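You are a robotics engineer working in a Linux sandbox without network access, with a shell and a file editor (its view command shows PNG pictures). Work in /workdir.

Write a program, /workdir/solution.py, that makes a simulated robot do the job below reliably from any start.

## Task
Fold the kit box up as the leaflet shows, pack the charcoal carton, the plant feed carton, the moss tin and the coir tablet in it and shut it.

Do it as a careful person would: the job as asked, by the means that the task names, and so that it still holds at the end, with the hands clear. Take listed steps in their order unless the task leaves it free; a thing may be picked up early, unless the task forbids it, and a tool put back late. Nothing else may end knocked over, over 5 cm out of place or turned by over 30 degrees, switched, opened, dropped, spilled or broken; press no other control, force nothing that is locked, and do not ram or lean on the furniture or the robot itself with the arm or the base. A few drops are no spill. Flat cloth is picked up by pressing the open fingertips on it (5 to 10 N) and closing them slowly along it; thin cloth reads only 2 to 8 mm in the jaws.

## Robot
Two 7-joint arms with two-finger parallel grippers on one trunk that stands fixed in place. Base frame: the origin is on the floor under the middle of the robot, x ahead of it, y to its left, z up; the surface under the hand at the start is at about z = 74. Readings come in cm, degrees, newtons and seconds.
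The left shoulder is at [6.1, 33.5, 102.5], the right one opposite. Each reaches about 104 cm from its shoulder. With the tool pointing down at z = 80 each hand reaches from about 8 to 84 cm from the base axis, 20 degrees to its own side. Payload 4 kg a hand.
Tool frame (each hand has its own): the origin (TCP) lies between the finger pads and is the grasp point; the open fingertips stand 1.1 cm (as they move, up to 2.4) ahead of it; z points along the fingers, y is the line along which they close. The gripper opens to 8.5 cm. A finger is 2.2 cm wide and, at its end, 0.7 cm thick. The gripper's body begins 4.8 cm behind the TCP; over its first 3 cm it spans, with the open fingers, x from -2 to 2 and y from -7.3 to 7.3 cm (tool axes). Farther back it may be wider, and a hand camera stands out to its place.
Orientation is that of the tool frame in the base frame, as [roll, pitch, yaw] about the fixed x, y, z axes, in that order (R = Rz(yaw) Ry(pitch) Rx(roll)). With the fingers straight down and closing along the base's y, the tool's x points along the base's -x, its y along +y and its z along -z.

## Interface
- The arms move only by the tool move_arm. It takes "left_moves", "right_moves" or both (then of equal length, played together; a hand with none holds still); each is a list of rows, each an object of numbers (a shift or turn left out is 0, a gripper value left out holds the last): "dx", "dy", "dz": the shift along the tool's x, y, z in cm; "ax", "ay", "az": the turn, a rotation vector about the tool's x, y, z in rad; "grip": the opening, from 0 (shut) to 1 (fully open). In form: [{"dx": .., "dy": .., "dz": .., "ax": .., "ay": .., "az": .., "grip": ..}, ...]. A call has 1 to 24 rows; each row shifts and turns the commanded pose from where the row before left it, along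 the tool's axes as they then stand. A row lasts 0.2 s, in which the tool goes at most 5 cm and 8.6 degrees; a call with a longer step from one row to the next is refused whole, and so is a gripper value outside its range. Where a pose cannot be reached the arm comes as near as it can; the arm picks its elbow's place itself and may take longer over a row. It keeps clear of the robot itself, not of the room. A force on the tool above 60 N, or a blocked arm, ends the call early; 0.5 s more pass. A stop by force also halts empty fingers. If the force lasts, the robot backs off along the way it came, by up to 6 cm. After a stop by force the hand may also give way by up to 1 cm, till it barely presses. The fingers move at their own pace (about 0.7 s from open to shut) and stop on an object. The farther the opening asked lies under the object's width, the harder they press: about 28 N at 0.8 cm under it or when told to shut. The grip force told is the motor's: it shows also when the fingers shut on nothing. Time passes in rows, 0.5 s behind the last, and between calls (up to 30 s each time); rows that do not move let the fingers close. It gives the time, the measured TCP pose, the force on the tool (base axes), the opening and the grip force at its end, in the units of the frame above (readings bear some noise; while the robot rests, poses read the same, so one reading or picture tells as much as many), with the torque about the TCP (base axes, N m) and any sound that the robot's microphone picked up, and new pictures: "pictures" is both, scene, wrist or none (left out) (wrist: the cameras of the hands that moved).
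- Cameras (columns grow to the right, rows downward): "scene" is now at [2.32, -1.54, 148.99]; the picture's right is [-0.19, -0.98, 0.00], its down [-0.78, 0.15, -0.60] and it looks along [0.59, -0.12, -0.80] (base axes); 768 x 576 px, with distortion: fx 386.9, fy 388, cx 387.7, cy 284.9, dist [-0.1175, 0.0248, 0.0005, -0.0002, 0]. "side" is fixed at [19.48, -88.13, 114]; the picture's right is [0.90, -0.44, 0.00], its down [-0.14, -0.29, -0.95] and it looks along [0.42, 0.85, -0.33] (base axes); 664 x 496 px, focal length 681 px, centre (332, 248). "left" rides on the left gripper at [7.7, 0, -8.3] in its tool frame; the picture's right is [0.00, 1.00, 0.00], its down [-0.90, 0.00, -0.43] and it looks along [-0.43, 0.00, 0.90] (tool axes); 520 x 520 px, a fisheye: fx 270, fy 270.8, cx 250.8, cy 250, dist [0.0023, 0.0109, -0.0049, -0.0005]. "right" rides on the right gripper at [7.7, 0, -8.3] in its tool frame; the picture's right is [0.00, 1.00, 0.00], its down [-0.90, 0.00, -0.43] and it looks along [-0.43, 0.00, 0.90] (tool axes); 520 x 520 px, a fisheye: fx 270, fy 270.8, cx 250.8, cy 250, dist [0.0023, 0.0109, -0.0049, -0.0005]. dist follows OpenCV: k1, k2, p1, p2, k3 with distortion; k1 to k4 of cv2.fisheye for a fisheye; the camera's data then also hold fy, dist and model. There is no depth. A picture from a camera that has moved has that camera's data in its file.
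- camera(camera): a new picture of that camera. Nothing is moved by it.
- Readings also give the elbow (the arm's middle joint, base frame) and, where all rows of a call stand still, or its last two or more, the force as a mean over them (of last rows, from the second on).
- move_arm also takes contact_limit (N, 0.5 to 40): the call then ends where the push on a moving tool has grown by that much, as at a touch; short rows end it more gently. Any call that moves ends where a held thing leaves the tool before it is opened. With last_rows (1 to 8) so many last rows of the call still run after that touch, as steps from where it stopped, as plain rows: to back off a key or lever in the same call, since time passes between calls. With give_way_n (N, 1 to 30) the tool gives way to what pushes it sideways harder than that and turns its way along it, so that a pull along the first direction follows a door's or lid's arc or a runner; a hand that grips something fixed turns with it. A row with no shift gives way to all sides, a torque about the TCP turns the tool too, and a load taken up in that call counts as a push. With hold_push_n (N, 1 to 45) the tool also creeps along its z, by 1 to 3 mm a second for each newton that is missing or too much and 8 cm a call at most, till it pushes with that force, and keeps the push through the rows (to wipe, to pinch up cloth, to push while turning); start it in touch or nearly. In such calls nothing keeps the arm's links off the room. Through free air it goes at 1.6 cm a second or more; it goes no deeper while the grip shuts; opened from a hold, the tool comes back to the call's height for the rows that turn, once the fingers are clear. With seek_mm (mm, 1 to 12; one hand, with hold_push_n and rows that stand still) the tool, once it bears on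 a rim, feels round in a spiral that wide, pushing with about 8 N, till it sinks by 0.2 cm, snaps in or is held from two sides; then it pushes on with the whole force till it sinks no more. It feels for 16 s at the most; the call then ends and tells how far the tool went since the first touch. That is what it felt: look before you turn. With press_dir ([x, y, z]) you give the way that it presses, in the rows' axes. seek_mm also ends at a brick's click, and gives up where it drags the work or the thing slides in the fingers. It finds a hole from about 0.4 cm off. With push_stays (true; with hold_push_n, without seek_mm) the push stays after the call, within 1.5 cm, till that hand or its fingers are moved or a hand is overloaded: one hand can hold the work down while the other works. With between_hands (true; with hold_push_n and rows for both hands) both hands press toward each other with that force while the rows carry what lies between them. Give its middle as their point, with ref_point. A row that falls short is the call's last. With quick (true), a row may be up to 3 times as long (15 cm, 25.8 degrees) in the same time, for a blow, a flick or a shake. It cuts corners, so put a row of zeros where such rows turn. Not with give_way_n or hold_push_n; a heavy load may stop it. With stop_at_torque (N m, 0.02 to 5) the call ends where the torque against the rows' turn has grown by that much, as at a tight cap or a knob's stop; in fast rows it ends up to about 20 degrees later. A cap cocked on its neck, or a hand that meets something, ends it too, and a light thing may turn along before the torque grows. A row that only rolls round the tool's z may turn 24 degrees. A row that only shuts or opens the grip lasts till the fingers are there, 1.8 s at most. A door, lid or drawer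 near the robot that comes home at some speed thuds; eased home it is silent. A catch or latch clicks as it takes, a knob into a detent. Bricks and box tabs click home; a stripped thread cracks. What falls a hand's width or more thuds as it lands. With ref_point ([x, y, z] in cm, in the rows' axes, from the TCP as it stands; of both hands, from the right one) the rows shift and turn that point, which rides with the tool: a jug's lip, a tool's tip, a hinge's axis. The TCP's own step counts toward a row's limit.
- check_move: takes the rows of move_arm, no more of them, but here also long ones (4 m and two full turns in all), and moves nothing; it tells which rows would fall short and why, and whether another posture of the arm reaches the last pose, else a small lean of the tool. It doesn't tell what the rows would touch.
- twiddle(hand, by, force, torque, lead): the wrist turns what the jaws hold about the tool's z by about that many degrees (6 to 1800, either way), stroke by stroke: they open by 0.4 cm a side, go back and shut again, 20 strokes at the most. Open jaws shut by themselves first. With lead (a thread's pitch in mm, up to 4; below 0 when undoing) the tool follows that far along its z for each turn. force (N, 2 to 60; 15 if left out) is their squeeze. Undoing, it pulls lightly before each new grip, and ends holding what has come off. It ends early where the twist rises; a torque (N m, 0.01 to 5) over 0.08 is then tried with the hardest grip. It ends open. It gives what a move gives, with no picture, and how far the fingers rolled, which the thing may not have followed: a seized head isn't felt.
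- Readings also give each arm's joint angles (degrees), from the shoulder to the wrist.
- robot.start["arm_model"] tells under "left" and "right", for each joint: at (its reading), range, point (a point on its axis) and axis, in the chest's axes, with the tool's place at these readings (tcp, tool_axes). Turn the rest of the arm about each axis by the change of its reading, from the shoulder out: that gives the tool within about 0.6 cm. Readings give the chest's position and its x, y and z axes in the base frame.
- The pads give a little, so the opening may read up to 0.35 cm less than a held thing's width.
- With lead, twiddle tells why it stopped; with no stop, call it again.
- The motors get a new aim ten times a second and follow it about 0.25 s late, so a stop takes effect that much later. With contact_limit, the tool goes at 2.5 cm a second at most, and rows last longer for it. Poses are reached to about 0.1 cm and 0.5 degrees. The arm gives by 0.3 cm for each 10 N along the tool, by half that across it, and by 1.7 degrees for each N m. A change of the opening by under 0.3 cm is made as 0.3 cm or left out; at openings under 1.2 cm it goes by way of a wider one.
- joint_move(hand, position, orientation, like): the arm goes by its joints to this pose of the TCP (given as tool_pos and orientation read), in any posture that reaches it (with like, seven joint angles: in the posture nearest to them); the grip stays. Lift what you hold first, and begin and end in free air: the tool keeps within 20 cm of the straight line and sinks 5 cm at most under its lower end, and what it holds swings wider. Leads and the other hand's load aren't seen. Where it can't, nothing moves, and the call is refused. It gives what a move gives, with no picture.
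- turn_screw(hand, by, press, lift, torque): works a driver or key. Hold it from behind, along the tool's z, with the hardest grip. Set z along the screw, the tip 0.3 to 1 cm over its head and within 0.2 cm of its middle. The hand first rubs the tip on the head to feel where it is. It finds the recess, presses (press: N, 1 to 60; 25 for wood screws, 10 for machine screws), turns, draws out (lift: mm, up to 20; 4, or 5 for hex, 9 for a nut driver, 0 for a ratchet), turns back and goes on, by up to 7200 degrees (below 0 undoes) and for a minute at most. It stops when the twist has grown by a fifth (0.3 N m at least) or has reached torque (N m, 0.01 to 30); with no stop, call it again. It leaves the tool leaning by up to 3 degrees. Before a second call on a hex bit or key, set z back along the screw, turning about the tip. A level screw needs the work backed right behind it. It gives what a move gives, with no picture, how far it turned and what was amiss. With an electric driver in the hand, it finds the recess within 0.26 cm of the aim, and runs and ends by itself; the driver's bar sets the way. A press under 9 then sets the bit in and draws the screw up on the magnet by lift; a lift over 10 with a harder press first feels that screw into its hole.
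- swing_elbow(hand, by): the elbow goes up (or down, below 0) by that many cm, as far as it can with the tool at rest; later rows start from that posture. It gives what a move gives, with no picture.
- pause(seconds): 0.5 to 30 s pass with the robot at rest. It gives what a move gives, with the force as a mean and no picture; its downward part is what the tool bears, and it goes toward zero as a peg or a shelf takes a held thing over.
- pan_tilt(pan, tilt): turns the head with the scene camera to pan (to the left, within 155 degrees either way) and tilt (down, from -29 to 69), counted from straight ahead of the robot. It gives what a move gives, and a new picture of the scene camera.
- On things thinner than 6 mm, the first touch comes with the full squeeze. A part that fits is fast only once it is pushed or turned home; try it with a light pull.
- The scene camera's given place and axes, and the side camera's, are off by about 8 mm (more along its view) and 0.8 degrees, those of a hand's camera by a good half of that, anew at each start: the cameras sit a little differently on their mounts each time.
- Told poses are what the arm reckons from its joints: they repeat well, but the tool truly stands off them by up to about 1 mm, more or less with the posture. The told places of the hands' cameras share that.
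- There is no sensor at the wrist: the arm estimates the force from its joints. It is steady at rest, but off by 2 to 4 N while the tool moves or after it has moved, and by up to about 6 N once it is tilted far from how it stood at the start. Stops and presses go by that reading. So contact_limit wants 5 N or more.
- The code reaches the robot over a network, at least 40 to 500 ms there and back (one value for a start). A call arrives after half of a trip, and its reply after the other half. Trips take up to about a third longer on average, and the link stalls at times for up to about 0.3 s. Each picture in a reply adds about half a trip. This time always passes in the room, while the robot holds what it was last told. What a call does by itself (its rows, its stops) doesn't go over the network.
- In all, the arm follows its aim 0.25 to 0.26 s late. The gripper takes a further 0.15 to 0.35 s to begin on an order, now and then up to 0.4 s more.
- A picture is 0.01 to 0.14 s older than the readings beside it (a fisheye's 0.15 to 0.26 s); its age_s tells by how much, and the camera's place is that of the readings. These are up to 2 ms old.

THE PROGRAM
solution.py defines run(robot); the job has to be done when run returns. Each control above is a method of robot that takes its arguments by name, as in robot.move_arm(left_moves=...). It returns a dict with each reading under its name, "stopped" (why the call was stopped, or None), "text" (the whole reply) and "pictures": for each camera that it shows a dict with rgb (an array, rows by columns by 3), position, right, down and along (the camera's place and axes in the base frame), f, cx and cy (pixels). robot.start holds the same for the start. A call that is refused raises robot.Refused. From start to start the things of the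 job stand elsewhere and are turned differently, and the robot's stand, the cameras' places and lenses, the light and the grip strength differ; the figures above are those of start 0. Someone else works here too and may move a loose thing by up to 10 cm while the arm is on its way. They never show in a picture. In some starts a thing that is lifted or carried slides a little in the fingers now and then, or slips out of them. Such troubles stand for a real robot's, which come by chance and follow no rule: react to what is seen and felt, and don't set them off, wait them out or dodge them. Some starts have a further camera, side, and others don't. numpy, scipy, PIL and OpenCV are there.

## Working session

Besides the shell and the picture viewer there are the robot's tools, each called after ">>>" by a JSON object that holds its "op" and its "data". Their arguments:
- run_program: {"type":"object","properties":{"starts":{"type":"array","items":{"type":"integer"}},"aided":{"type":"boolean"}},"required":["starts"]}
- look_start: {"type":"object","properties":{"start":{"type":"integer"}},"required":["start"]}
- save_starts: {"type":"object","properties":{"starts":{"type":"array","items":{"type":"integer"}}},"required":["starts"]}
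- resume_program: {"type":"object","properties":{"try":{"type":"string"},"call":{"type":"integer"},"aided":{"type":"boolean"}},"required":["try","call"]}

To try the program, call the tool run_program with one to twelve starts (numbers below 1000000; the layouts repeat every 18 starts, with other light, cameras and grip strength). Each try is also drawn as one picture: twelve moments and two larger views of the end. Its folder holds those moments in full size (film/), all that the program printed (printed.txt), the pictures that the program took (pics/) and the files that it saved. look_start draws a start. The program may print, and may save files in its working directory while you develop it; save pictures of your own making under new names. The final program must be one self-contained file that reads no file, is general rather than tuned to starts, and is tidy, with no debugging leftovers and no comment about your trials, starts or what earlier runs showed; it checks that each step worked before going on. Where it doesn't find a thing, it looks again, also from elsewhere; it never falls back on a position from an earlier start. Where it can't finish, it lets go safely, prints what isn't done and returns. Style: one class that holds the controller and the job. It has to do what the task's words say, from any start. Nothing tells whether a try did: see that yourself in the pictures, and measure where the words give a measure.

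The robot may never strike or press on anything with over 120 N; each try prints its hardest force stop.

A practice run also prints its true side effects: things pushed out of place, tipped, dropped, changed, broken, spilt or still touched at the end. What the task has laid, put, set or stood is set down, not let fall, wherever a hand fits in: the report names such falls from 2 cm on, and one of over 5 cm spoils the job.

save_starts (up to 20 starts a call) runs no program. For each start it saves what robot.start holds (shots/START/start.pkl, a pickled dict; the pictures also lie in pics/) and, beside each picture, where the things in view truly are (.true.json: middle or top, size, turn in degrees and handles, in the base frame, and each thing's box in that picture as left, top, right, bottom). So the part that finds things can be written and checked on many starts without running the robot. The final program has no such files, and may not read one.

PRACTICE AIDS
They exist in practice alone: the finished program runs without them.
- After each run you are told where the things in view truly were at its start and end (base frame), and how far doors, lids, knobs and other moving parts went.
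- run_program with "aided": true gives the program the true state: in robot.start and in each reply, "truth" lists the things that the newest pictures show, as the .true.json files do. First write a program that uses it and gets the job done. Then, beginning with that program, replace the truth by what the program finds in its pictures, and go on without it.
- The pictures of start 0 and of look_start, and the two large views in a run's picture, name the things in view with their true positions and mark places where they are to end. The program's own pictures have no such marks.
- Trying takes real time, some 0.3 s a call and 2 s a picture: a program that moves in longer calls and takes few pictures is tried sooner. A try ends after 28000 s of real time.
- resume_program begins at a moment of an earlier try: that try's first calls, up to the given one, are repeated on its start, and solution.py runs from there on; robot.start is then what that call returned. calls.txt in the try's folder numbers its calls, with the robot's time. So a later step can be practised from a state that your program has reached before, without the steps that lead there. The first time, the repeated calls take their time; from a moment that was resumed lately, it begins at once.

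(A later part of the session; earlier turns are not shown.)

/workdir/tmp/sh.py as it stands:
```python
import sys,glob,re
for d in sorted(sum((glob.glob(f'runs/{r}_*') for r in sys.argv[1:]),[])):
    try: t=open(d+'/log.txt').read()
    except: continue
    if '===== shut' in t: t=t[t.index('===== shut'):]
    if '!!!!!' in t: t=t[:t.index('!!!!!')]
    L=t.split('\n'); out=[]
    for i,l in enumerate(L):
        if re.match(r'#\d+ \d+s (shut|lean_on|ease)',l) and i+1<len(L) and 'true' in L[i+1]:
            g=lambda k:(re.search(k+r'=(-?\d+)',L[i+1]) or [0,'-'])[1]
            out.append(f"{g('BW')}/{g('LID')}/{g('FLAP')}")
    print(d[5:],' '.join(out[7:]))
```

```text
truly, at the start (base frame, cm): kit box middle [57.5, 10.0, 74.1], turned 17.0 degrees; charcoal carton middle [66.3, -16.1, 75.0], turned 176.0 degrees; kit box inside top [57.4, 10.2, 74.3], turned 17.0 degrees; plant feed carton middle [81.5, -8.0, 75.0], turned 154.0 degrees; moss tin middle [51.6, -18.7, 75.0], turned 3.0 degrees; coir tablet middle [89.8, -9.5, 74.9], turned 18.0 degrees; kit box back wall middle [54.2, 20.7, 74.1], turned to -0.0 degrees (shut 90.0, open 0.0); kit box left back ear middle [44.0, 17.5, 74.1], turned to 0.0 degrees (shut 90.0, open 0.0); kit box lid middle [51.0, 31.0, 74.1], turned to 0.0 degrees (shut 90.0, open 0.0); kit box left lid wing middle [41.7, 28.4, 74.1], turned to 0.0 degrees (shut 90.0, open 0.0); kit box right back ear middle [64.4, 23.8, 74.1], turned to 0.0 degrees (shut 90.0, open 0.0); kit box left side middle [47.2, 6.9, 74.1], turned to -0.0 degrees (shut 90.0, open 0.0); kit box right lid wing middle [60.2, 34.1, 74.1], turned to 0.0 degrees (shut 90.0, open 0.0); kit box lid flap middle [48.0, 40.7, 74.1], turned to 0.0 degrees (shut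 90.0, open 0.0); kit box right side middle [67.7, 13.1, 74.1], turned to -0.0 degrees (shut 90.0, open 0.0); kit box front wall middle [60.8, -0.7, 74.1], turned to -0.0 degrees (shut 90.0, open 0.0)
truly, at the end (base frame, cm): kit box middle [57.2, 8.5, 74.1], turned 1.0 degrees; charcoal carton middle [54.0, 5.3, 75.3], turned -89.0 degrees; kit box inside top [57.2, 8.7, 74.3], turned 1.0 degrees; plant feed carton middle [61.0, 11.7, 75.3], turned -88.0 degrees; moss tin middle [54.3, 12.3, 75.3], turned 35.0 degrees; coir tablet middle [60.6, 4.9, 75.2], turned 65.0 degrees; kit box wall top middle [57.4, 0.2, 79.3], turned to 89.8 degrees (shut 90.0, open 0.0); kit box left front ear middle [52.2, 0.1, 76.7], turned to 89.6 degrees (shut 90.0, open 0.0); kit box front wall middle [57.4, -0.2, 76.7], turned to 89.4 degrees (shut 90.0, open 0.0); kit box left back ear middle [51.7, 16.7, 76.7], turned to 89.5 degrees (shut 90.0, open 0.0); kit box lid flap middle [57.4, 1.0, 76.9], turned to 86.4 degrees (shut 90.0, open 0.0); kit box inner wall middle [57.4, 0.5, 76.7], turned to 89.4 degrees (shut 90.0, open 0.0); kit box back wall middle [57.0, 17.3, 76.7], turned to 87.6 degrees (shut 90.0, open 0.0); kit box right front ear middle [62.6, 0.3, 76.7], turned to 89.6 degrees (shut 90.0, open 0.0); kit box lid middle [57.2, 9.2, 79.1], turned to 93.3 degrees (shut 90.0, open 0.0); kit box left lid wing middle [49.6, 8.8, 77.1], turned to 93.0 degrees (shut 90.0, open 0.0)
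truly, parts that move: kit box back wall turns from 90 (shut) to 0 (open) degrees: -0 at the start, -0.1 to 90.5 on the way, 87.6 at the end; kit box left back ear turns from 90 (shut) to 0 (open) degrees: 0 at the start, -65.6 to 145.1 on the way, 89.5 at the end; kit box lid turns from 90 (shut) to 0 (open) degrees: 0 at the start, -2 to 93.3 on the way, 93.3 at the end; kit box left lid wing turns from 90 (shut) to 0 (open) degrees: 0 at the start, -0.2 to 157.5 on the way, 93 at the end; kit box right back ear turns from 90 (shut) to 0 (open) degrees: 0 at the start, -68.3 to 145.8 on the way, 89.5 at the end; kit box left side turns from 90 (shut) to 0 (open) degrees: -0 at the start, -0 to 157 on the way, 89.8 at the end; kit box right lid wing turns from 90 (shut) to 0 (open) degrees: 0 at the start, -0.2 to 160.1 on the way, 94.2 at the end; kit box lid flap turns from 90 (shut) to 0 (open) degrees: 0 at the start, 0 to 120.4 on the way, 86.4 at the end
pack the plant feed carton: the fingers did not close on the plant feed carton alone
The box is folded, packed and shut.

start 100: the program ran to its end; ended at 861 s after 419 calls; force stops 0; side effects: none; picture: runs/040_start100/film.png
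truly, at the start (base frame, cm): kit box middle [60.4, 10.7, 74.1], turned -6.0 degrees; charcoal carton middle [60.4, -23.7, 75.0], turned 156.0 degrees; kit box inside top [60.4, 10.8, 74.3], turned -6.0 degrees; plant feed carton middle [80.3, -8.0, 75.0], turned 67.0 degrees; moss tin middle [53.4, -14.7, 75.0], turned -36.0 degrees; coir tablet middle [71.2, -17.0, 74.9], turned 14.0 degrees; kit box left side middle [49.7, 11.7, 74.1], turned to -0.0 degrees (shut 90.0, open 0.0); kit box left back ear middle [50.8, 22.8, 74.1], turned to 0.0 degrees (shut 90.0, open 0.0); kit box left front ear middle [48.7, 0.5, 74.1], turned to -0.0 degrees (shut 90.0, open 0.0); kit box inner wall middle [58.8, -6.2, 74.1], turned to -0.0 degrees (shut 90.0, open 0.0); kit box wall top middle [59.0, -3.4, 74.1], turned to -0.0 degrees (shut 90.0, open 0.0); kit box back wall middle [61.5, 21.9, 74.1], turned to -0.0 degrees (shut 90.0, open 0.0); kit box front wall middle [59.3, -0.5, 74.1], turned to -0.0 degrees (shut 90.0, open 0.0); kit box left lid wing middle [52.9, 33.8, 74.1], turned to 0.0 degrees (shut 90.0, open 0.0); kit box lid middle [62.5, 32.5, 74.1], turned to 0.0 degrees (shut 90.0, open 0.0); kit box right front ear middle [70.0, -1.6, 74.1], turned to -0.0 degrees (shut 90.0, open 0.0)
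truly, at the end (base frame, cm): kit box middle [58.2, 5.0, 74.1], turned 1.0 degrees; charcoal carton middle [54.8, 1.7, 75.3], turned -89.0 degrees; kit box inside top [58.2, 5.2, 74.3], turned 1.0 degrees; plant feed carton middle [62.0, 8.2, 75.3], turned 91.0 degrees; moss tin middle [55.3, 9.1, 75.3], turned -5.0 degrees; coir tablet middle [61.5, 1.2, 75.2], turned 45.0 degrees; kit box wall top middle [58.3, -3.3, 79.2], turned to 90.8 degrees (shut 90.0, open 0.0); kit box left front ear middle [53.1, -3.4, 76.7], turned to 89.6 degrees (shut 90.0, open 0.0); kit box front wall middle [58.4, -3.7, 76.7], turned to 89.4 degrees (shut 90.0, open 0.0); kit box left back ear middle [52.8, 13.3, 76.7], turned to 89.5 degrees (shut 90.0, open 0.0); kit box lid flap middle [58.3, -2.5, 77.0], turned to 86.7 degrees (shut 90.0, open 0.0); kit box inner wall middle [58.3, -2.9, 76.7], turned to 88.4 degrees (shut 90.0, open 0.0); kit box back wall middle [58.1, 13.8, 76.7], turned to 87.6 degrees (shut 90.0, open 0.0); kit box right front ear middle [63.6, -3.2, 76.7], turned to 89.6 degrees (shut 90.0, open 0.0); kit box lid middle [58.2, 5.7, 79.2], turned to 93.1 degrees (shut 90.0, open 0.0); kit box left lid wing middle [50.5, 5.3, 77.2], turned to 90.4 degrees (shut 90.0, open 0.0)
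truly, parts that move: kit box left side turns from 90 (shut) to 0 (open) degrees: -0 at the start, -0 to 157.7 on the way, 89.9 at the end; kit box left back ear turns from 90 (shut) to 0 (open) degrees: 0 at the start, -68 to 146.3 on the way, 89.5 at the end; kit box left front ear turns from 90 (shut) to 0 (open) degrees: -0 at the start, -68.1 to 146 on the way, 89.6 at the end; kit box inner wall turns from 90 (shut) to 0 (open) degrees: -0 at the start, -0 to 99.8 on the way, 88.4 at the end; kit box wall top turns from 90 (shut) to 0 (open) degrees: -0 at the start, -0 to 97.2 on the way, 90.8 at the end; kit box back wall turns from 90 (shut) to 0 (open) degrees: -0 at the start, -2.1 to 90.5 on the way, 87.6 at the end; kit box front wall turns from 90 (shut) to 0 (open) degrees: -0 at the start, -0 to 90.5 on the way, 89.4 at the end; kit box left lid wing turns from 90 (shut) to 0 (open) degrees: 0 at the start, -0.4 to 154.3 on the way, 90.4 at the end
The box is folded, packed and shut.

start 105: the program ran to its end; ended at 949 s after 407 calls; force stops 0; side effects: none; picture: runs/040_start105/film.png
truly, at the start (base frame, cm): kit box middle [50.7, 20.0, 74.1], turned 41.0 degrees; charcoal carton middle [65.9, -18.5, 75.0], turned -12.0 degrees; kit box inside top [50.6, 20.1, 74.3], turned 41.0 degrees; plant feed carton middle [64.8, -2.3, 75.0], turned 97.0 degrees; moss tin middle [51.9, -6.1, 75.0], turned 68.0 degrees; coir tablet middle [43.9, -12.7, 74.9], turned 28.0 degrees; kit box back wall middle [43.3, 28.4, 74.1], turned to -0.0 degrees (shut 90.0, open 0.0); kit box right side middle [58.8, 27.0, 74.1], turned to -0.0 degrees (shut 90.0, open 0.0); kit box left side middle [42.6, 12.9, 74.1], turned to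 0.0 degrees (shut 90.0, open 0.0); kit box front wall middle [58.1, 11.5, 74.1], turned to -0.0 degrees (shut 90.0, open 0.0); kit box right back ear middle [51.4, 35.4, 74.1], turned to 0.0 degrees (shut 90.0, open 0.0); kit box left back ear middle [35.3, 21.3, 74.1], turned to 0.0 degrees (shut 90.0, open 0.0); kit box wall top middle [60.0, 9.3, 74.1], turned to -0.0 degrees (shut 90.0, open 0.0); kit box right front ear middle [66.2, 18.5, 74.1], turned to -0.0 degrees (shut 90.0, open 0.0); kit box left front ear middle [50.0, 4.4, 74.1], turned to -0.0 degrees (shut 90.0, open 0.0); kit box inner wall middle [61.9, 7.2, 74.1], turned to -0.0 degrees (shut 90.0, open 0.0)
truly, at the end (base frame, cm): kit box middle [48.5, 15.2, 74.1], turned 0.0 degrees; charcoal carton middle [45.1, 12.1, 75.3], turned 91.0 degrees; kit box inside top [48.5, 15.4, 74.3], turned 0.0 degrees; plant feed carton middle [52.3, 18.4, 75.3], turned 91.0 degrees; moss tin middle [45.5, 19.1, 75.3], turned 99.0 degrees; coir tablet middle [51.7, 11.4, 75.2], turned 58.0 degrees; kit box wall top middle [48.6, 6.9, 79.3], turned to 90.4 degrees (shut 90.0, open 0.0); kit box left front ear middle [43.3, 6.8, 76.7], turned to 89.6 degrees (shut 90.0, open 0.0); kit box left back ear middle [43.1, 23.5, 76.7], turned to 89.5 degrees (shut 90.0, open 0.0); kit box lid flap middle [48.5, 7.7, 77.1], turned to 87.2 degrees (shut 90.0, open 0.0); kit box front wall middle [48.6, 6.5, 76.7], turned to 89.4 degrees (shut 90.0, open 0.0); kit box back wall middle [48.4, 24.0, 76.7], turned to 87.5 degrees (shut 90.0, open 0.0); kit box inner wall middle [48.5, 7.2, 76.7], turned to 88.8 degrees (shut 90.0, open 0.0); kit box lid middle [48.5, 15.9, 79.2], turned to 92.5 degrees (shut 90.0, open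 0.0); kit box right front ear middle [53.8, 6.9, 76.7], turned to 89.6 degrees (shut 90.0, open 0.0); kit box right back ear middle [53.7, 23.6, 76.7], turned to 89.4 degrees (shut 90.0, open 0.0)
truly, parts that move: kit box back wall turns from 90 (shut) to 0 (open) degrees: -0 at the start, -0.1 to 90.5 on the way, 87.5 at the end; kit box right side turns from 90 (shut) to 0 (open) degrees: -0 at the start, -0.1 to 159.1 on the way, 89.7 at the end; kit box left side turns from 90 (shut) to 0 (open) degrees: 0 at the start, 0 to 158.5 on the way, 89.8 at the end; kit box front wall turns from 90 (shut) to 0 (open) degrees: -0 at the start, -0 to 90.5 on the way, 89.4 at the end; kit box right back ear turns from 90 (shut) to 0 (open) degrees: 0 at the start, -72.5 to 144.6 on the way, 89.4 at the end; kit box left back ear turns from 90 (shut) to 0 (open) degrees: 0 at the start, -70.8 to 146.2 on the way, 89.5 at the end; kit box wall top turns from 90 (shut) to 0 (open) degrees: -0 at the start, -0 to 97.5 on the way, 90.4 at the end; kit box right front ear turns from 90 (shut) to 0 (open) degrees: -0 at the start, -72.5 to 143.6 on the way, 89.6 at the end
The box is folded, packed and shut.

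start 93: the program ran to its end; ended at 885 s after 417 calls; force stops 0; side effects: none; picture: runs/040_start93/film.png
truly, at the start (base frame, cm): kit box middle [55.6, 9.9, 74.1], turned 23.0 degrees; charcoal carton middle [62.9, -17.8, 75.0], turned 38.0 degrees; kit box inside top [55.5, 10.0, 74.3], turned 23.0 degrees; plant feed carton middle [87.6, -9.9, 75.0], turned 43.0 degrees; moss tin middle [44.7, -14.8, 75.0], turned 146.0 degrees; coir tablet middle [53.7, -11.7, 74.9], turned -13.0 degrees; kit box back wall middle [51.1, 20.2, 74.1], turned to -0.0 degrees (shut 90.0, open 0.0); kit box left back ear middle [41.3, 15.9, 74.1], turned to 0.0 degrees (shut 90.0, open 0.0); kit box left side middle [45.8, 5.6, 74.1], turned to -0.0 degrees (shut 90.0, open 0.0); kit box right back ear middle [61.0, 24.4, 74.1], turned to 0.0 degrees (shut 90.0, open 0.0); kit box right side middle [65.4, 14.1, 74.1], turned to -0.0 degrees (shut 90.0, open 0.0); kit box lid middle [46.9, 30.0, 74.1], turned to -0.0 degrees (shut 90.0, open 0.0); kit box front wall middle [60.1, -0.4, 74.1], turned to -0.0 degrees (shut 90.0, open 0.0); kit box left lid wing middle [37.9, 26.5, 74.1], turned to 0.0 degrees (shut 90.0, open 0.0); kit box left front ear middle [50.2, -4.7, 74.1], turned to -0.0 degrees (shut 90.0, open 0.0); kit box right lid wing middle [55.7, 34.1, 74.1], turned to 0.0 degrees (shut 90.0, open 0.0)
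truly, at the end (base frame, cm): kit box middle [53.1, 11.1, 74.1], turned -1.0 degrees; charcoal carton middle [49.8, 8.1, 75.3], turned 88.0 degrees; kit box inside top [53.1, 11.3, 74.3], turned -1.0 degrees; plant feed carton middle [57.2, 13.9, 75.3], turned 88.0 degrees; moss tin middle [50.3, 15.1, 75.3], turned 175.0 degrees; coir tablet middle [56.3, 7.2, 75.2], turned 15.0 degrees; kit box wall top middle [52.9, 2.8, 79.3], turned to 90.1 degrees (shut 90.0, open 0.0); kit box left front ear middle [47.7, 2.9, 76.7], turned to 89.6 degrees (shut 90.0, open 0.0); kit box front wall middle [52.9, 2.4, 76.7], turned to 89.4 degrees (shut 90.0, open 0.0); kit box left back ear middle [48.0, 19.6, 76.7], turned to 89.4 degrees (shut 90.0, open 0.0); kit box lid flap middle [52.9, 3.6, 76.9], turned to 86.5 degrees (shut 90.0, open 0.0); kit box inner wall middle [52.9, 3.1, 76.7], turned to 89.1 degrees (shut 90.0, open 0.0); kit box back wall middle [53.3, 19.9, 76.7], turned to 87.6 degrees (shut 90.0, open 0.0); kit box right front ear middle [58.2, 2.6, 76.7], turned to 89.6 degrees (shut 90.0, open 0.0); kit box lid middle [53.1, 11.8, 79.1], turned to 93.3 degrees (shut 90.0, open 0.0); kit box left lid wing middle [45.5, 11.7, 77.1], turned to 93.0 degrees (shut 90.0, open 0.0)
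truly, parts that move: kit box back wall turns from 90 (shut) to 0 (open) degrees: -0 at the start, -0.2 to 90.5 on the way, 87.6 at the end; kit box left back ear turns from 90 (shut) to 0 (open) degrees: 0 at the start, -68.2 to 144.8 on the way, 89.4 at the end; kit box left side turns from 90 (shut) to 0 (open) degrees: -0 at the start, -0 to 157.7 on the way, 89.6 at the end; kit box right back ear turns from 90 (shut) to 0 (open) degrees: 0 at the start, -72.1 to 145.9 on the way, 89.5 at the end; kit box right side turns from 90 (shut) to 0 (open) degrees: -0 at the start, -0 to 159 on the way, 89.8 at the end; kit box lid turns from 90 (shut) to 0 (open) degrees: -0 at the start, -1.5 to 93.3 on the way, 93.3 at the end; kit box front wall turns from 90 (shut) to 0 (open) degrees: -0 at the start, -0 to 90.5 on the way, 89.4 at the end; kit box left lid wing turns from 90 (shut) to 0 (open) degrees: 0 at the start, 0 to 157.9 on the way, 93 at the end
The box is folded, packed and shut.

start 90: the program ran to its end; ended at 824 s after 393 calls; force stops 0; side effects: none; picture: runs/040_start90/film.png
truly, at the start (base frame, cm): kit box middle [55.3, 7.0, 74.1], turned 22.0 degrees; charcoal carton middle [59.9, -23.4, 75.0], turned 27.0 degrees; kit box inside top [55.2, 7.2, 74.3], turned 22.0 degrees; plant feed carton middle [75.6, -32.4, 75.0], turned -162.0 degrees; moss tin middle [47.5, -23.6, 75.0], turned -102.0 degrees; coir tablet middle [54.0, -34.2, 74.9], turned -148.0 degrees; kit box back wall middle [51.0, 17.4, 74.1], turned to -0.0 degrees (shut 90.0, open 0.0); kit box left side middle [45.4, 2.9, 74.1], turned to -0.0 degrees (shut 90.0, open 0.0); kit box right side middle [65.2, 11.0, 74.1], turned to -0.0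 degrees (shut 90.0, open 0.0); kit box left back ear middle [41.1, 13.3, 74.1], turned to 0.0 degrees (shut 90.0, open 0.0); kit box right back ear middle [61.0, 21.4, 74.1], turned to 0.0 degrees (shut 90.0, open 0.0); kit box front wall middle [59.5, -3.4, 74.1], turned to -0.0 degrees (shut 90.0, open 0.0); kit box lid middle [47.0, 27.3, 74.1], turned to 0.0 degrees (shut 90.0, open 0.0); kit box wall top middle [60.6, -6.1, 74.1], turned to -0.0 degrees (shut 90.0, open 0.0); kit box left front ear middle [49.6, -7.5, 74.1], turned to -0.0 degrees (shut 90.0, open 0.0); kit box right front ear middle [69.4, 0.6, 74.1], turned to -0.0 degrees (shut 90.0, open 0.0)
truly, at the end (base frame, cm): kit box middle [52.9, 6.3, 74.1], turned 0.0 degrees; charcoal carton middle [49.5, 3.1, 75.3], turned 90.0 degrees; kit box inside top [52.9, 6.4, 74.3], turned 0.0 degrees; plant feed carton middle [56.9, 9.3, 75.3], turned -90.0 degrees; moss tin middle [50.0, 10.3, 75.3], turned -71.0 degrees; coir tablet middle [56.2, 2.6, 75.2], turned -118.0 degrees; kit box wall top middle [52.9, -2.1, 79.3], turned to 89.1 degrees (shut 90.0, open 0.0); kit box left front ear middle [47.7, -2.1, 76.7], turned to 89.6 degrees (shut 90.0, open 0.0); kit box front wall middle [52.9, -2.4, 76.7], turned to 89.4 degrees (shut 90.0, open 0.0); kit box lid flap middle [52.9, -1.3, 77.0], turned to 86.8 degrees (shut 90.0, open 0.0); kit box left back ear middle [47.6, 14.6, 76.7], turned to 89.5 degrees (shut 90.0, open 0.0); kit box inner wall middle [52.9, -1.7, 76.7], turned to 90.1 degrees (shut 90.0, open 0.0); kit box back wall middle [52.9, 15.0, 76.7], turned to 87.6 degrees (shut 90.0, open 0.0); kit box lid middle [52.9, 7.0, 79.2], turned to 93.0 degrees (shut 90.0, open 0.0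); kit box right front ear middle [58.2, -2.1, 76.7], turned to 89.6 degrees (shut 90.0, open 0.0); kit box left lid wing middle [45.2, 6.7, 77.2], turned to 90.2 degrees (shut 90.0, open 0.0)
truly, parts that move: kit box back wall turns from 90 (shut) to 0 (open) degrees: -0 at the start, -0.2 to 90.5 on the way, 87.6 at the end; kit box left side turns from 90 (shut) to 0 (open) degrees: -0 at the start, -0 to 158.5 on the way, 89.8 at the end; kit box right side turns from 90 (shut) to 0 (open) degrees: -0 at the start, -0 to 159.4 on the way, 89.4 at the end; kit box left back ear turns from 90 (shut) to 0 (open) degrees: 0 at the start, -70.6 to 145.4 on the way, 89.5 at the end; kit box right back ear turns from 90 (shut) to 0 (open) degrees: 0 at the start, -73.7 to 144.3 on the way, 89.4 at the end; kit box front wall turns from 90 (shut) to 0 (open) degrees: -0 at the start, -0 to 90.5 on the way, 89.4 at the end; kit box lid turns from 90 (shut) to 0 (open) degrees: 0 at the start, -2.4 to 93 on the way, 93 at the end; kit box wall top turns from 90 (shut) to 0 (open) degrees: -0 at the start, -0 to 97.7 on the way, 89.1 at the end
The box is folded, packed and shut.

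start 102: the program ran to its end; ended at 842 s after 391 calls; force stops 0; side effects: none; picture: runs/040_start102/film.png
truly, at the start (base frame, cm): kit box middle [65.1, 9.0, 74.1], turned 26.0 degrees; charcoal carton middle [55.9, -33.6, 75.0], turned -17.0 degrees; kit box inside top [65.0, 9.2, 74.3], turned 26.0 degrees; plant feed carton middle [70.1, -23.4, 75.0], turned -102.0 degrees; moss tin middle [52.9, -25.3, 75.0], turned -100.0 degrees; coir tablet middle [76.2, -14.3, 74.9], turned 162.0 degrees; kit box left back ear middle [50.5, 14.3, 74.1], turned to 0.0 degrees (shut 90.0, open 0.0); kit box left side middle [55.5, 4.3, 74.1], turned to -0.0 degrees (shut 90.0, open 0.0); kit box left lid wing middle [46.5, 24.7, 74.1], turned to 0.0 degrees (shut 90.0, open 0.0); kit box back wall middle [60.1, 19.1, 74.1], turned to -0.0 degrees (shut 90.0, open 0.0); kit box lid middle [55.3, 28.7, 74.1], turned to 0.0 degrees (shut 90.0, open 0.0); kit box left front ear middle [60.5, -5.8, 74.1], turned to -0.0 degrees (shut 90.0, open 0.0); kit box lid flap middle [50.7, 37.8, 74.1], turned to 0.0 degrees (shut 90.0, open 0.0); kit box front wall middle [70.1, -1.0, 74.1], turned to -0.0 degrees (shut 90.0, open 0.0); kit box right back ear middle [69.7, 23.8, 74.1], turned to 0.0 degrees (shut 90.0, open 0.0); kit box right lid wing middle [63.8, 33.3, 74.1], turned to 0.0 degrees (shut 90.0, open 0.0)
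truly, at the end (base frame, cm): kit box middle [57.1, 6.4, 74.1], turned 1.0 degrees; charcoal carton middle [53.7, 3.1, 75.3], turned 91.0 degrees; kit box inside top [57.1, 6.6, 74.3], turned 1.0 degrees; plant feed carton middle [61.0, 9.5, 75.3], turned -89.0 degrees; moss tin middle [54.1, 10.3, 75.3], turned -69.0 degrees; coir tablet middle [60.3, 2.5, 75.2], turned -167.0 degrees; kit box wall top middle [57.2, -1.9, 79.3], turned to 89.7 degrees (shut 90.0, open 0.0); kit box left front ear middle [52.0, -2.0, 76.7], turned to 89.6 degrees (shut 90.0, open 0.0); kit box left back ear middle [51.7, 14.7, 76.7], turned to 89.4 degrees (shut 90.0, open 0.0); kit box front wall middle [57.2, -2.3, 76.7], turned to 89.4 degrees (shut 90.0, open 0.0); kit box lid flap middle [57.2, -1.1, 77.0], turned to 86.7 degrees (shut 90.0, open 0.0); kit box inner wall middle [57.2, -1.6, 76.7], turned to 89.5 degrees (shut 90.0, open 0.0); kit box back wall middle [57.0, 15.2, 76.7], turned to 87.6 degrees (shut 90.0, open 0.0); kit box right front ear middle [62.4, -1.9, 76.7], turned to 89.6 degrees (shut 90.0, open 0.0); kit box lid middle [57.1, 7.1, 79.2], turned to 93.0 degrees (shut 90.0, open 0.0); kit box left lid wing middle [49.4, 6.7, 77.2], turned to 90.1 degrees (shut 90.0, open 0.0)
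truly, parts that move: kit box left back ear turns from 90 (shut) to 0 (open) degrees: 0 at the start, -68.9 to 145.7 on the way, 89.4 at the end; kit box left side turns from 90 (shut) to 0 (open) degrees: -0 at the start, -0.1 to 157.9 on the way, 89.6 at the end; kit box left lid wing turns from 90 (shut) to 0 (open) degrees: 0 at the start, -0.7 to 153.4 on the way, 90.1 at the end; kit box back wall turns from 90 (shut) to 0 (open) degrees: -0 at the start, -0.5 to 90.5 on the way, 87.6 at the end; kit box lid turns from 90 (shut) to 0 (open) degrees: 0 at the start, -1.4 to 93 on the way, 93 at the end; kit box left front ear turns from 90 (shut) to 0 (open) degrees: -0 at the start, -68.9 to 144.7 on the way, 89.6 at the end; kit box lid flap turns from 90 (shut) to 0 (open) degrees: 0 at the start, 0 to 120.3 on the way, 86.7 at the end; kit box front wall turns from 90 (shut) to 0 (open) degrees: -0 at the start, -0 to 90.5 on the way, 89.4 at the end
The box is folded, packed and shut.
```

```bash
cd /workdir; cp job.py tmp/job_040.py; python3 tmp/sh.py 040 | cut -c1-170; python3 tmp/tr.py 040 | cut -c1-200; grep -h SEEN runs/040_*/log.txt | awk '{print $2}' | sort -n | head -12 | tr '\n' ' '
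```

```text
040_start100 90/28/- 90/46/- 90/64/69 90/65/68 90/64/65 90/68/65 85/74/114 86/81/104 87/89/90 87/89/90 87/89/90 88/93/87 88/93/87 -/93/87 -/93/87 -/93/87
040_start101 90/27/- 90/54/69 90/68/69 90/66/65 90/68/56 90/68/56 85/74/114 87/80/106 86/81/108 87/86/100 87/88/90 87/88/90 88/93/87 88/93/87 -/93/87 -/93/87 -/93/87
040_start102 90/30/- 90/56/69 90/68/69 90/66/64 90/69/56 90/69/56 86/75/118 86/82/111 87/85/99 87/88/90 87/88/90 88/93/87 88/93/87 -/93/87 -/93/87 -/93/87
040_start105 90/27/- 90/56/69 90/68/69 90/67/62 90/68/56 90/70/56 86/75/112 87/81/106 87/87/91 88/88/91 87/89/90 88/92/87 88/92/87 -/92/87 -/92/87 -/92/87
040_start106 90/28/- 90/45/- 90/63/69 90/65/68 90/64/65 90/68/65 85/74/115 86/81/108 87/86/91 88/87/91 87/88/90 88/93/86 88/93/86 -/93/86 -/93/86 -/93/86
040_start90 90/32/- 90/49/69 90/65/69 90/66/69 90/65/65 90/68/65 86/74/114 86/82/109 86/82/104 87/84/101 87/84/104 89/85/93 88/86/92 88/93/87 88/93/87 -/93/87 -/93/87 -/9
040_start92 90/28/- 90/51/69 90/67/69 90/66/67 90/67/60 90/70/60 86/76/117 87/82/107 87/86/91 87/91/88 87/91/88 88/93/87 88/93/87 -/93/87 -/93/87 -/93/87
040_start93 90/29/- 90/49/70 90/66/70 90/66/69 90/67/64 90/70/64 86/75/115 86/82/104 86/82/105 87/85/99 88/87/91 87/87/91 88/93/86 88/93/86 -/93/86 -/93/86 -/93/86
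040_start94 90/30/- 90/53/69 90/68/69 90/66/66 90/67/58 90/68/58 85/74/116 86/80/113 87/84/104 88/86/92 87/87/91 88/93/86 88/93/86 -/93/86 -/93/86 -/93/86
040_start96 90/31/- 90/50/69 90/67/69 90/65/68 90/65/66 90/68/66 85/74/115 86/81/107 86/81/109 87/86/99 87/88/91 87/88/91 88/93/87 88/93/87 -/93/87 -/93/87 -/93/87
040_start98 90/28/- 90/56/69 90/68/69 90/66/66 90/69/56 90/69/56 86/75/112 87/83/92 87/83/99 87/84/99 87/86/91 87/86/91 88/93/87 88/93/87 -/93/87 -/93/87 -/93/87
040_start99 90/30/- 90/51/- 90/68/69 90/70/69 90/70/69 90/70/69 87/73/107 86/82/108 86/81/104 87/86/92 88/87/92 87/88/91 88/93/87 88/93/87 -/93/87 -/93/87 -/93/87
040/100 NS 158>92 FS 159>94 | 87,85>89,88 E86,85 WT66 E90,90 []
040/101 NS 158>93 FS 159>94 | 87,86>90,89 E87,86 WT70 E90,90 []
040/102 NS 158>93 FS 159>94 | 87,86>89,90 E85,86 WT67 E90,90 []
040/105 NS 158>94 FS 159>94 | 87,86>90,88 E86,85 WT67 E90,90 []
040/106 NS 157>92 FS 160>95 | 85,87>90,89 E86,86 WT70 E90,90 []
040/90 NS 158>93 FS 159>94 | 88,86>89,88 E86,85 WT68 E90,90 []
040/92 NS 158>93 FS 159>93 | 87,85>90,89 E87,86 WT70 E90,90 []
040/93 NS 158>93 FS 159>94 | 86,86>89,88 E85,85 WT67 E90,90 []
040/94 NS 157>93 FS 158>92 | 87,84>88,88 E85,85 WT68 E90,90 []
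040/96 NS 158>92 FS 160>94 | 86,86>89,89 E86,85 WT69 E90,90 []
040/98 NS 158>93 FS 159>94 | 86,86>89,88 E85,84 WT68 E90,90 []
040/99 NS 158>93 FS 159>94 | 86,86>91,90 E87,86 WT68 E90,90 []
0.80 0.80 0.81 0.82 0.83 0.83 0.83 0.83 0.83 0.84 0.84 0.84 
```

View /workdir/runs/040_start106/film.png

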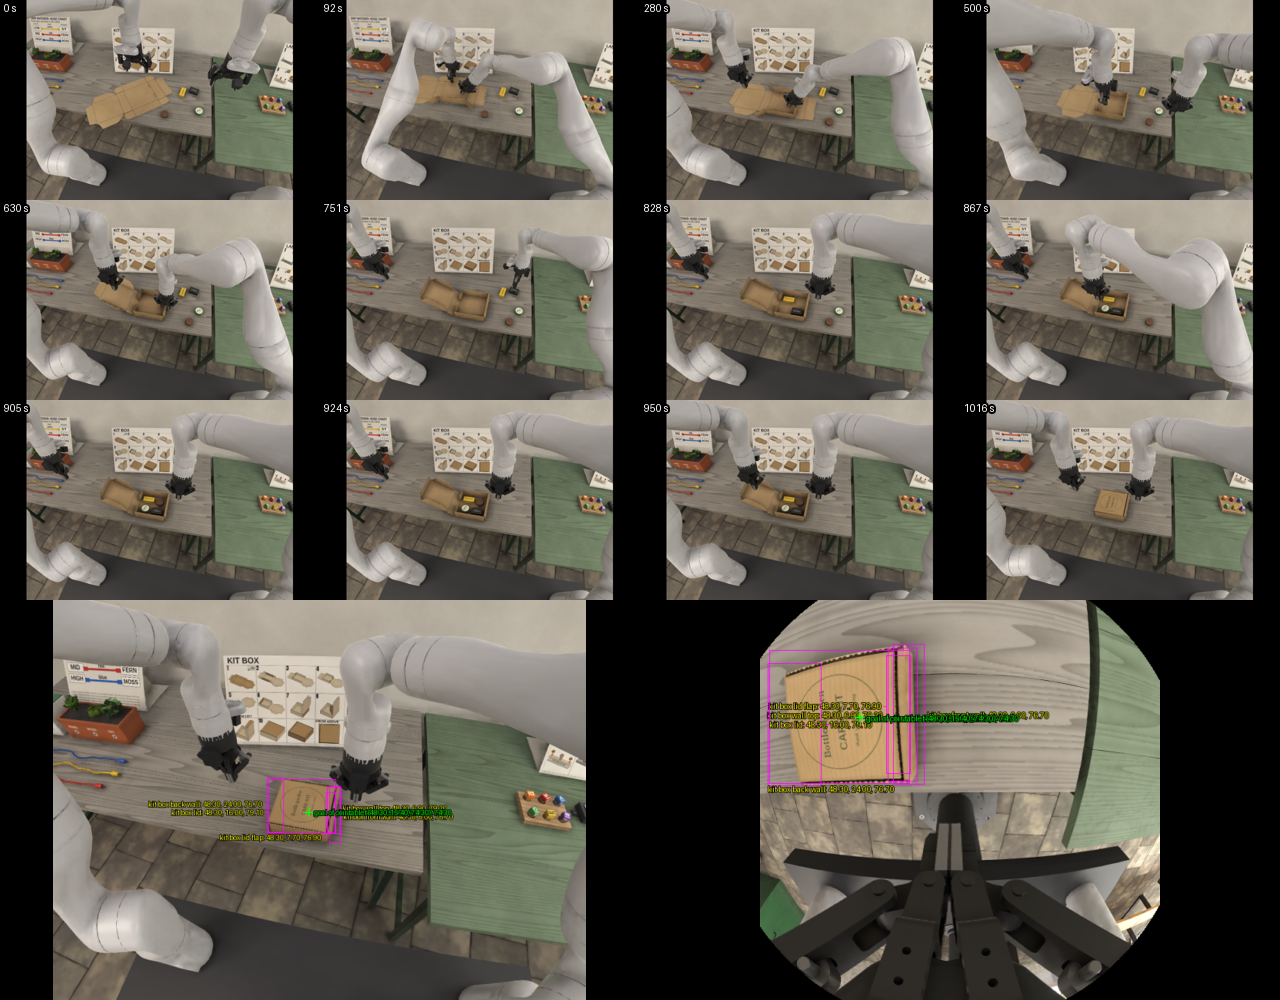

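```bash
cd /workdir && cp -r src tmp/src_040 && grep -nE '8\.14|8\.31|8\.65|7\.68' src/[b-i]_*.py | cut -c1-170; sed -n 1,32p src/b_motion.py
```

```text
src/e_place.py:88:                return self.at(np.array([-8.14, 0, z]), frame(V), width)
src/f_fold.py:58:            return self.beside((8.14 * su, 4), su * U, V, r, z)
src/f_fold.py:70:                self.box['x'], self.box['y'], _ = self.to_base(su * (felt - 8.14 - edge) * U)
src/f_fold.py:94:            return self.at(np.array([8.2 * su, 8.31 * sv, z]) + 4.3 * way, frame(-su * way), width)
src/f_fold.py:113:        return self.beside((-1, -8.65), -V, U, r, z, lean, width, finger)
src/g_lid.py:7:        return np.array([0, 8.65, BOARD / 2]) + WALL * along(wall) + distance * along(slope)
src/g_lid.py:15:        return self.at(np.array([0, -8.31, z]), frame(U), width)
src/g_lid.py:32:        return self.at(self.on_lid(wall, slope, distance) + 7.68 * su * U + 2.9 * way,
src/g_lid.py:77:            return self.touching(np.array([0, 8.65, 0.3]) + 9.6 * along(angle), rot(U, 33) @ frame(U))
src/g_lid.py:80:            return self.beside((7.68 * su, 25), su * U, V, r + 0.7, z, 0, 0)
src/g_lid.py:130:            return self.beside((0, 8.65), V, U, r, z, lean, width, finger)
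src/g_lid.py:137:            span = (self.on_lid(90, slope, distance) + BOARD / 2 * along(slope - 90))[1:] - [8.65 + back, 3.7]


class KitPacker:
    """The controller and the job. A step that goes wrong raises RuntimeError."""

    def __init__(self, robot):
        self.robot = robot
        self.reply = robot.start
        self.aim, self.roll, self.opening = {}, {}, {}
        for hand, sense in zip(HANDS, (-1, 1)):
            place, axes = self.measured(hand)
            wrist = self.reply[hand + '_joint angles'][6]
            self.roll[hand] = self.bearing(hand, place, axes) + sense * wrist
            self.opening[hand] = self.width(hand)
            self.settle(hand)
        self.mount, self.white = {}, {}
        self.table = TABLE_HEIGHT
        self.box = {'x': 0.0, 'y': 0.0, 'yaw': 0.0, **{name: 0.0 for name in CREASES}}
        self.things = {}
        self.edge = self.top = self.room = None
        self.holder = self.carried = None
        self.clicks = 0

    # ---------------------------------------------------------------- frames and readings

    def axes(self):
        return rot(UP, self.box['yaw'])

    def to_base(self, point):
        return np.array([self.box['x'], self.box['y'], self.table]) + self.axes() @ point

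    def to_box(self, point):
```

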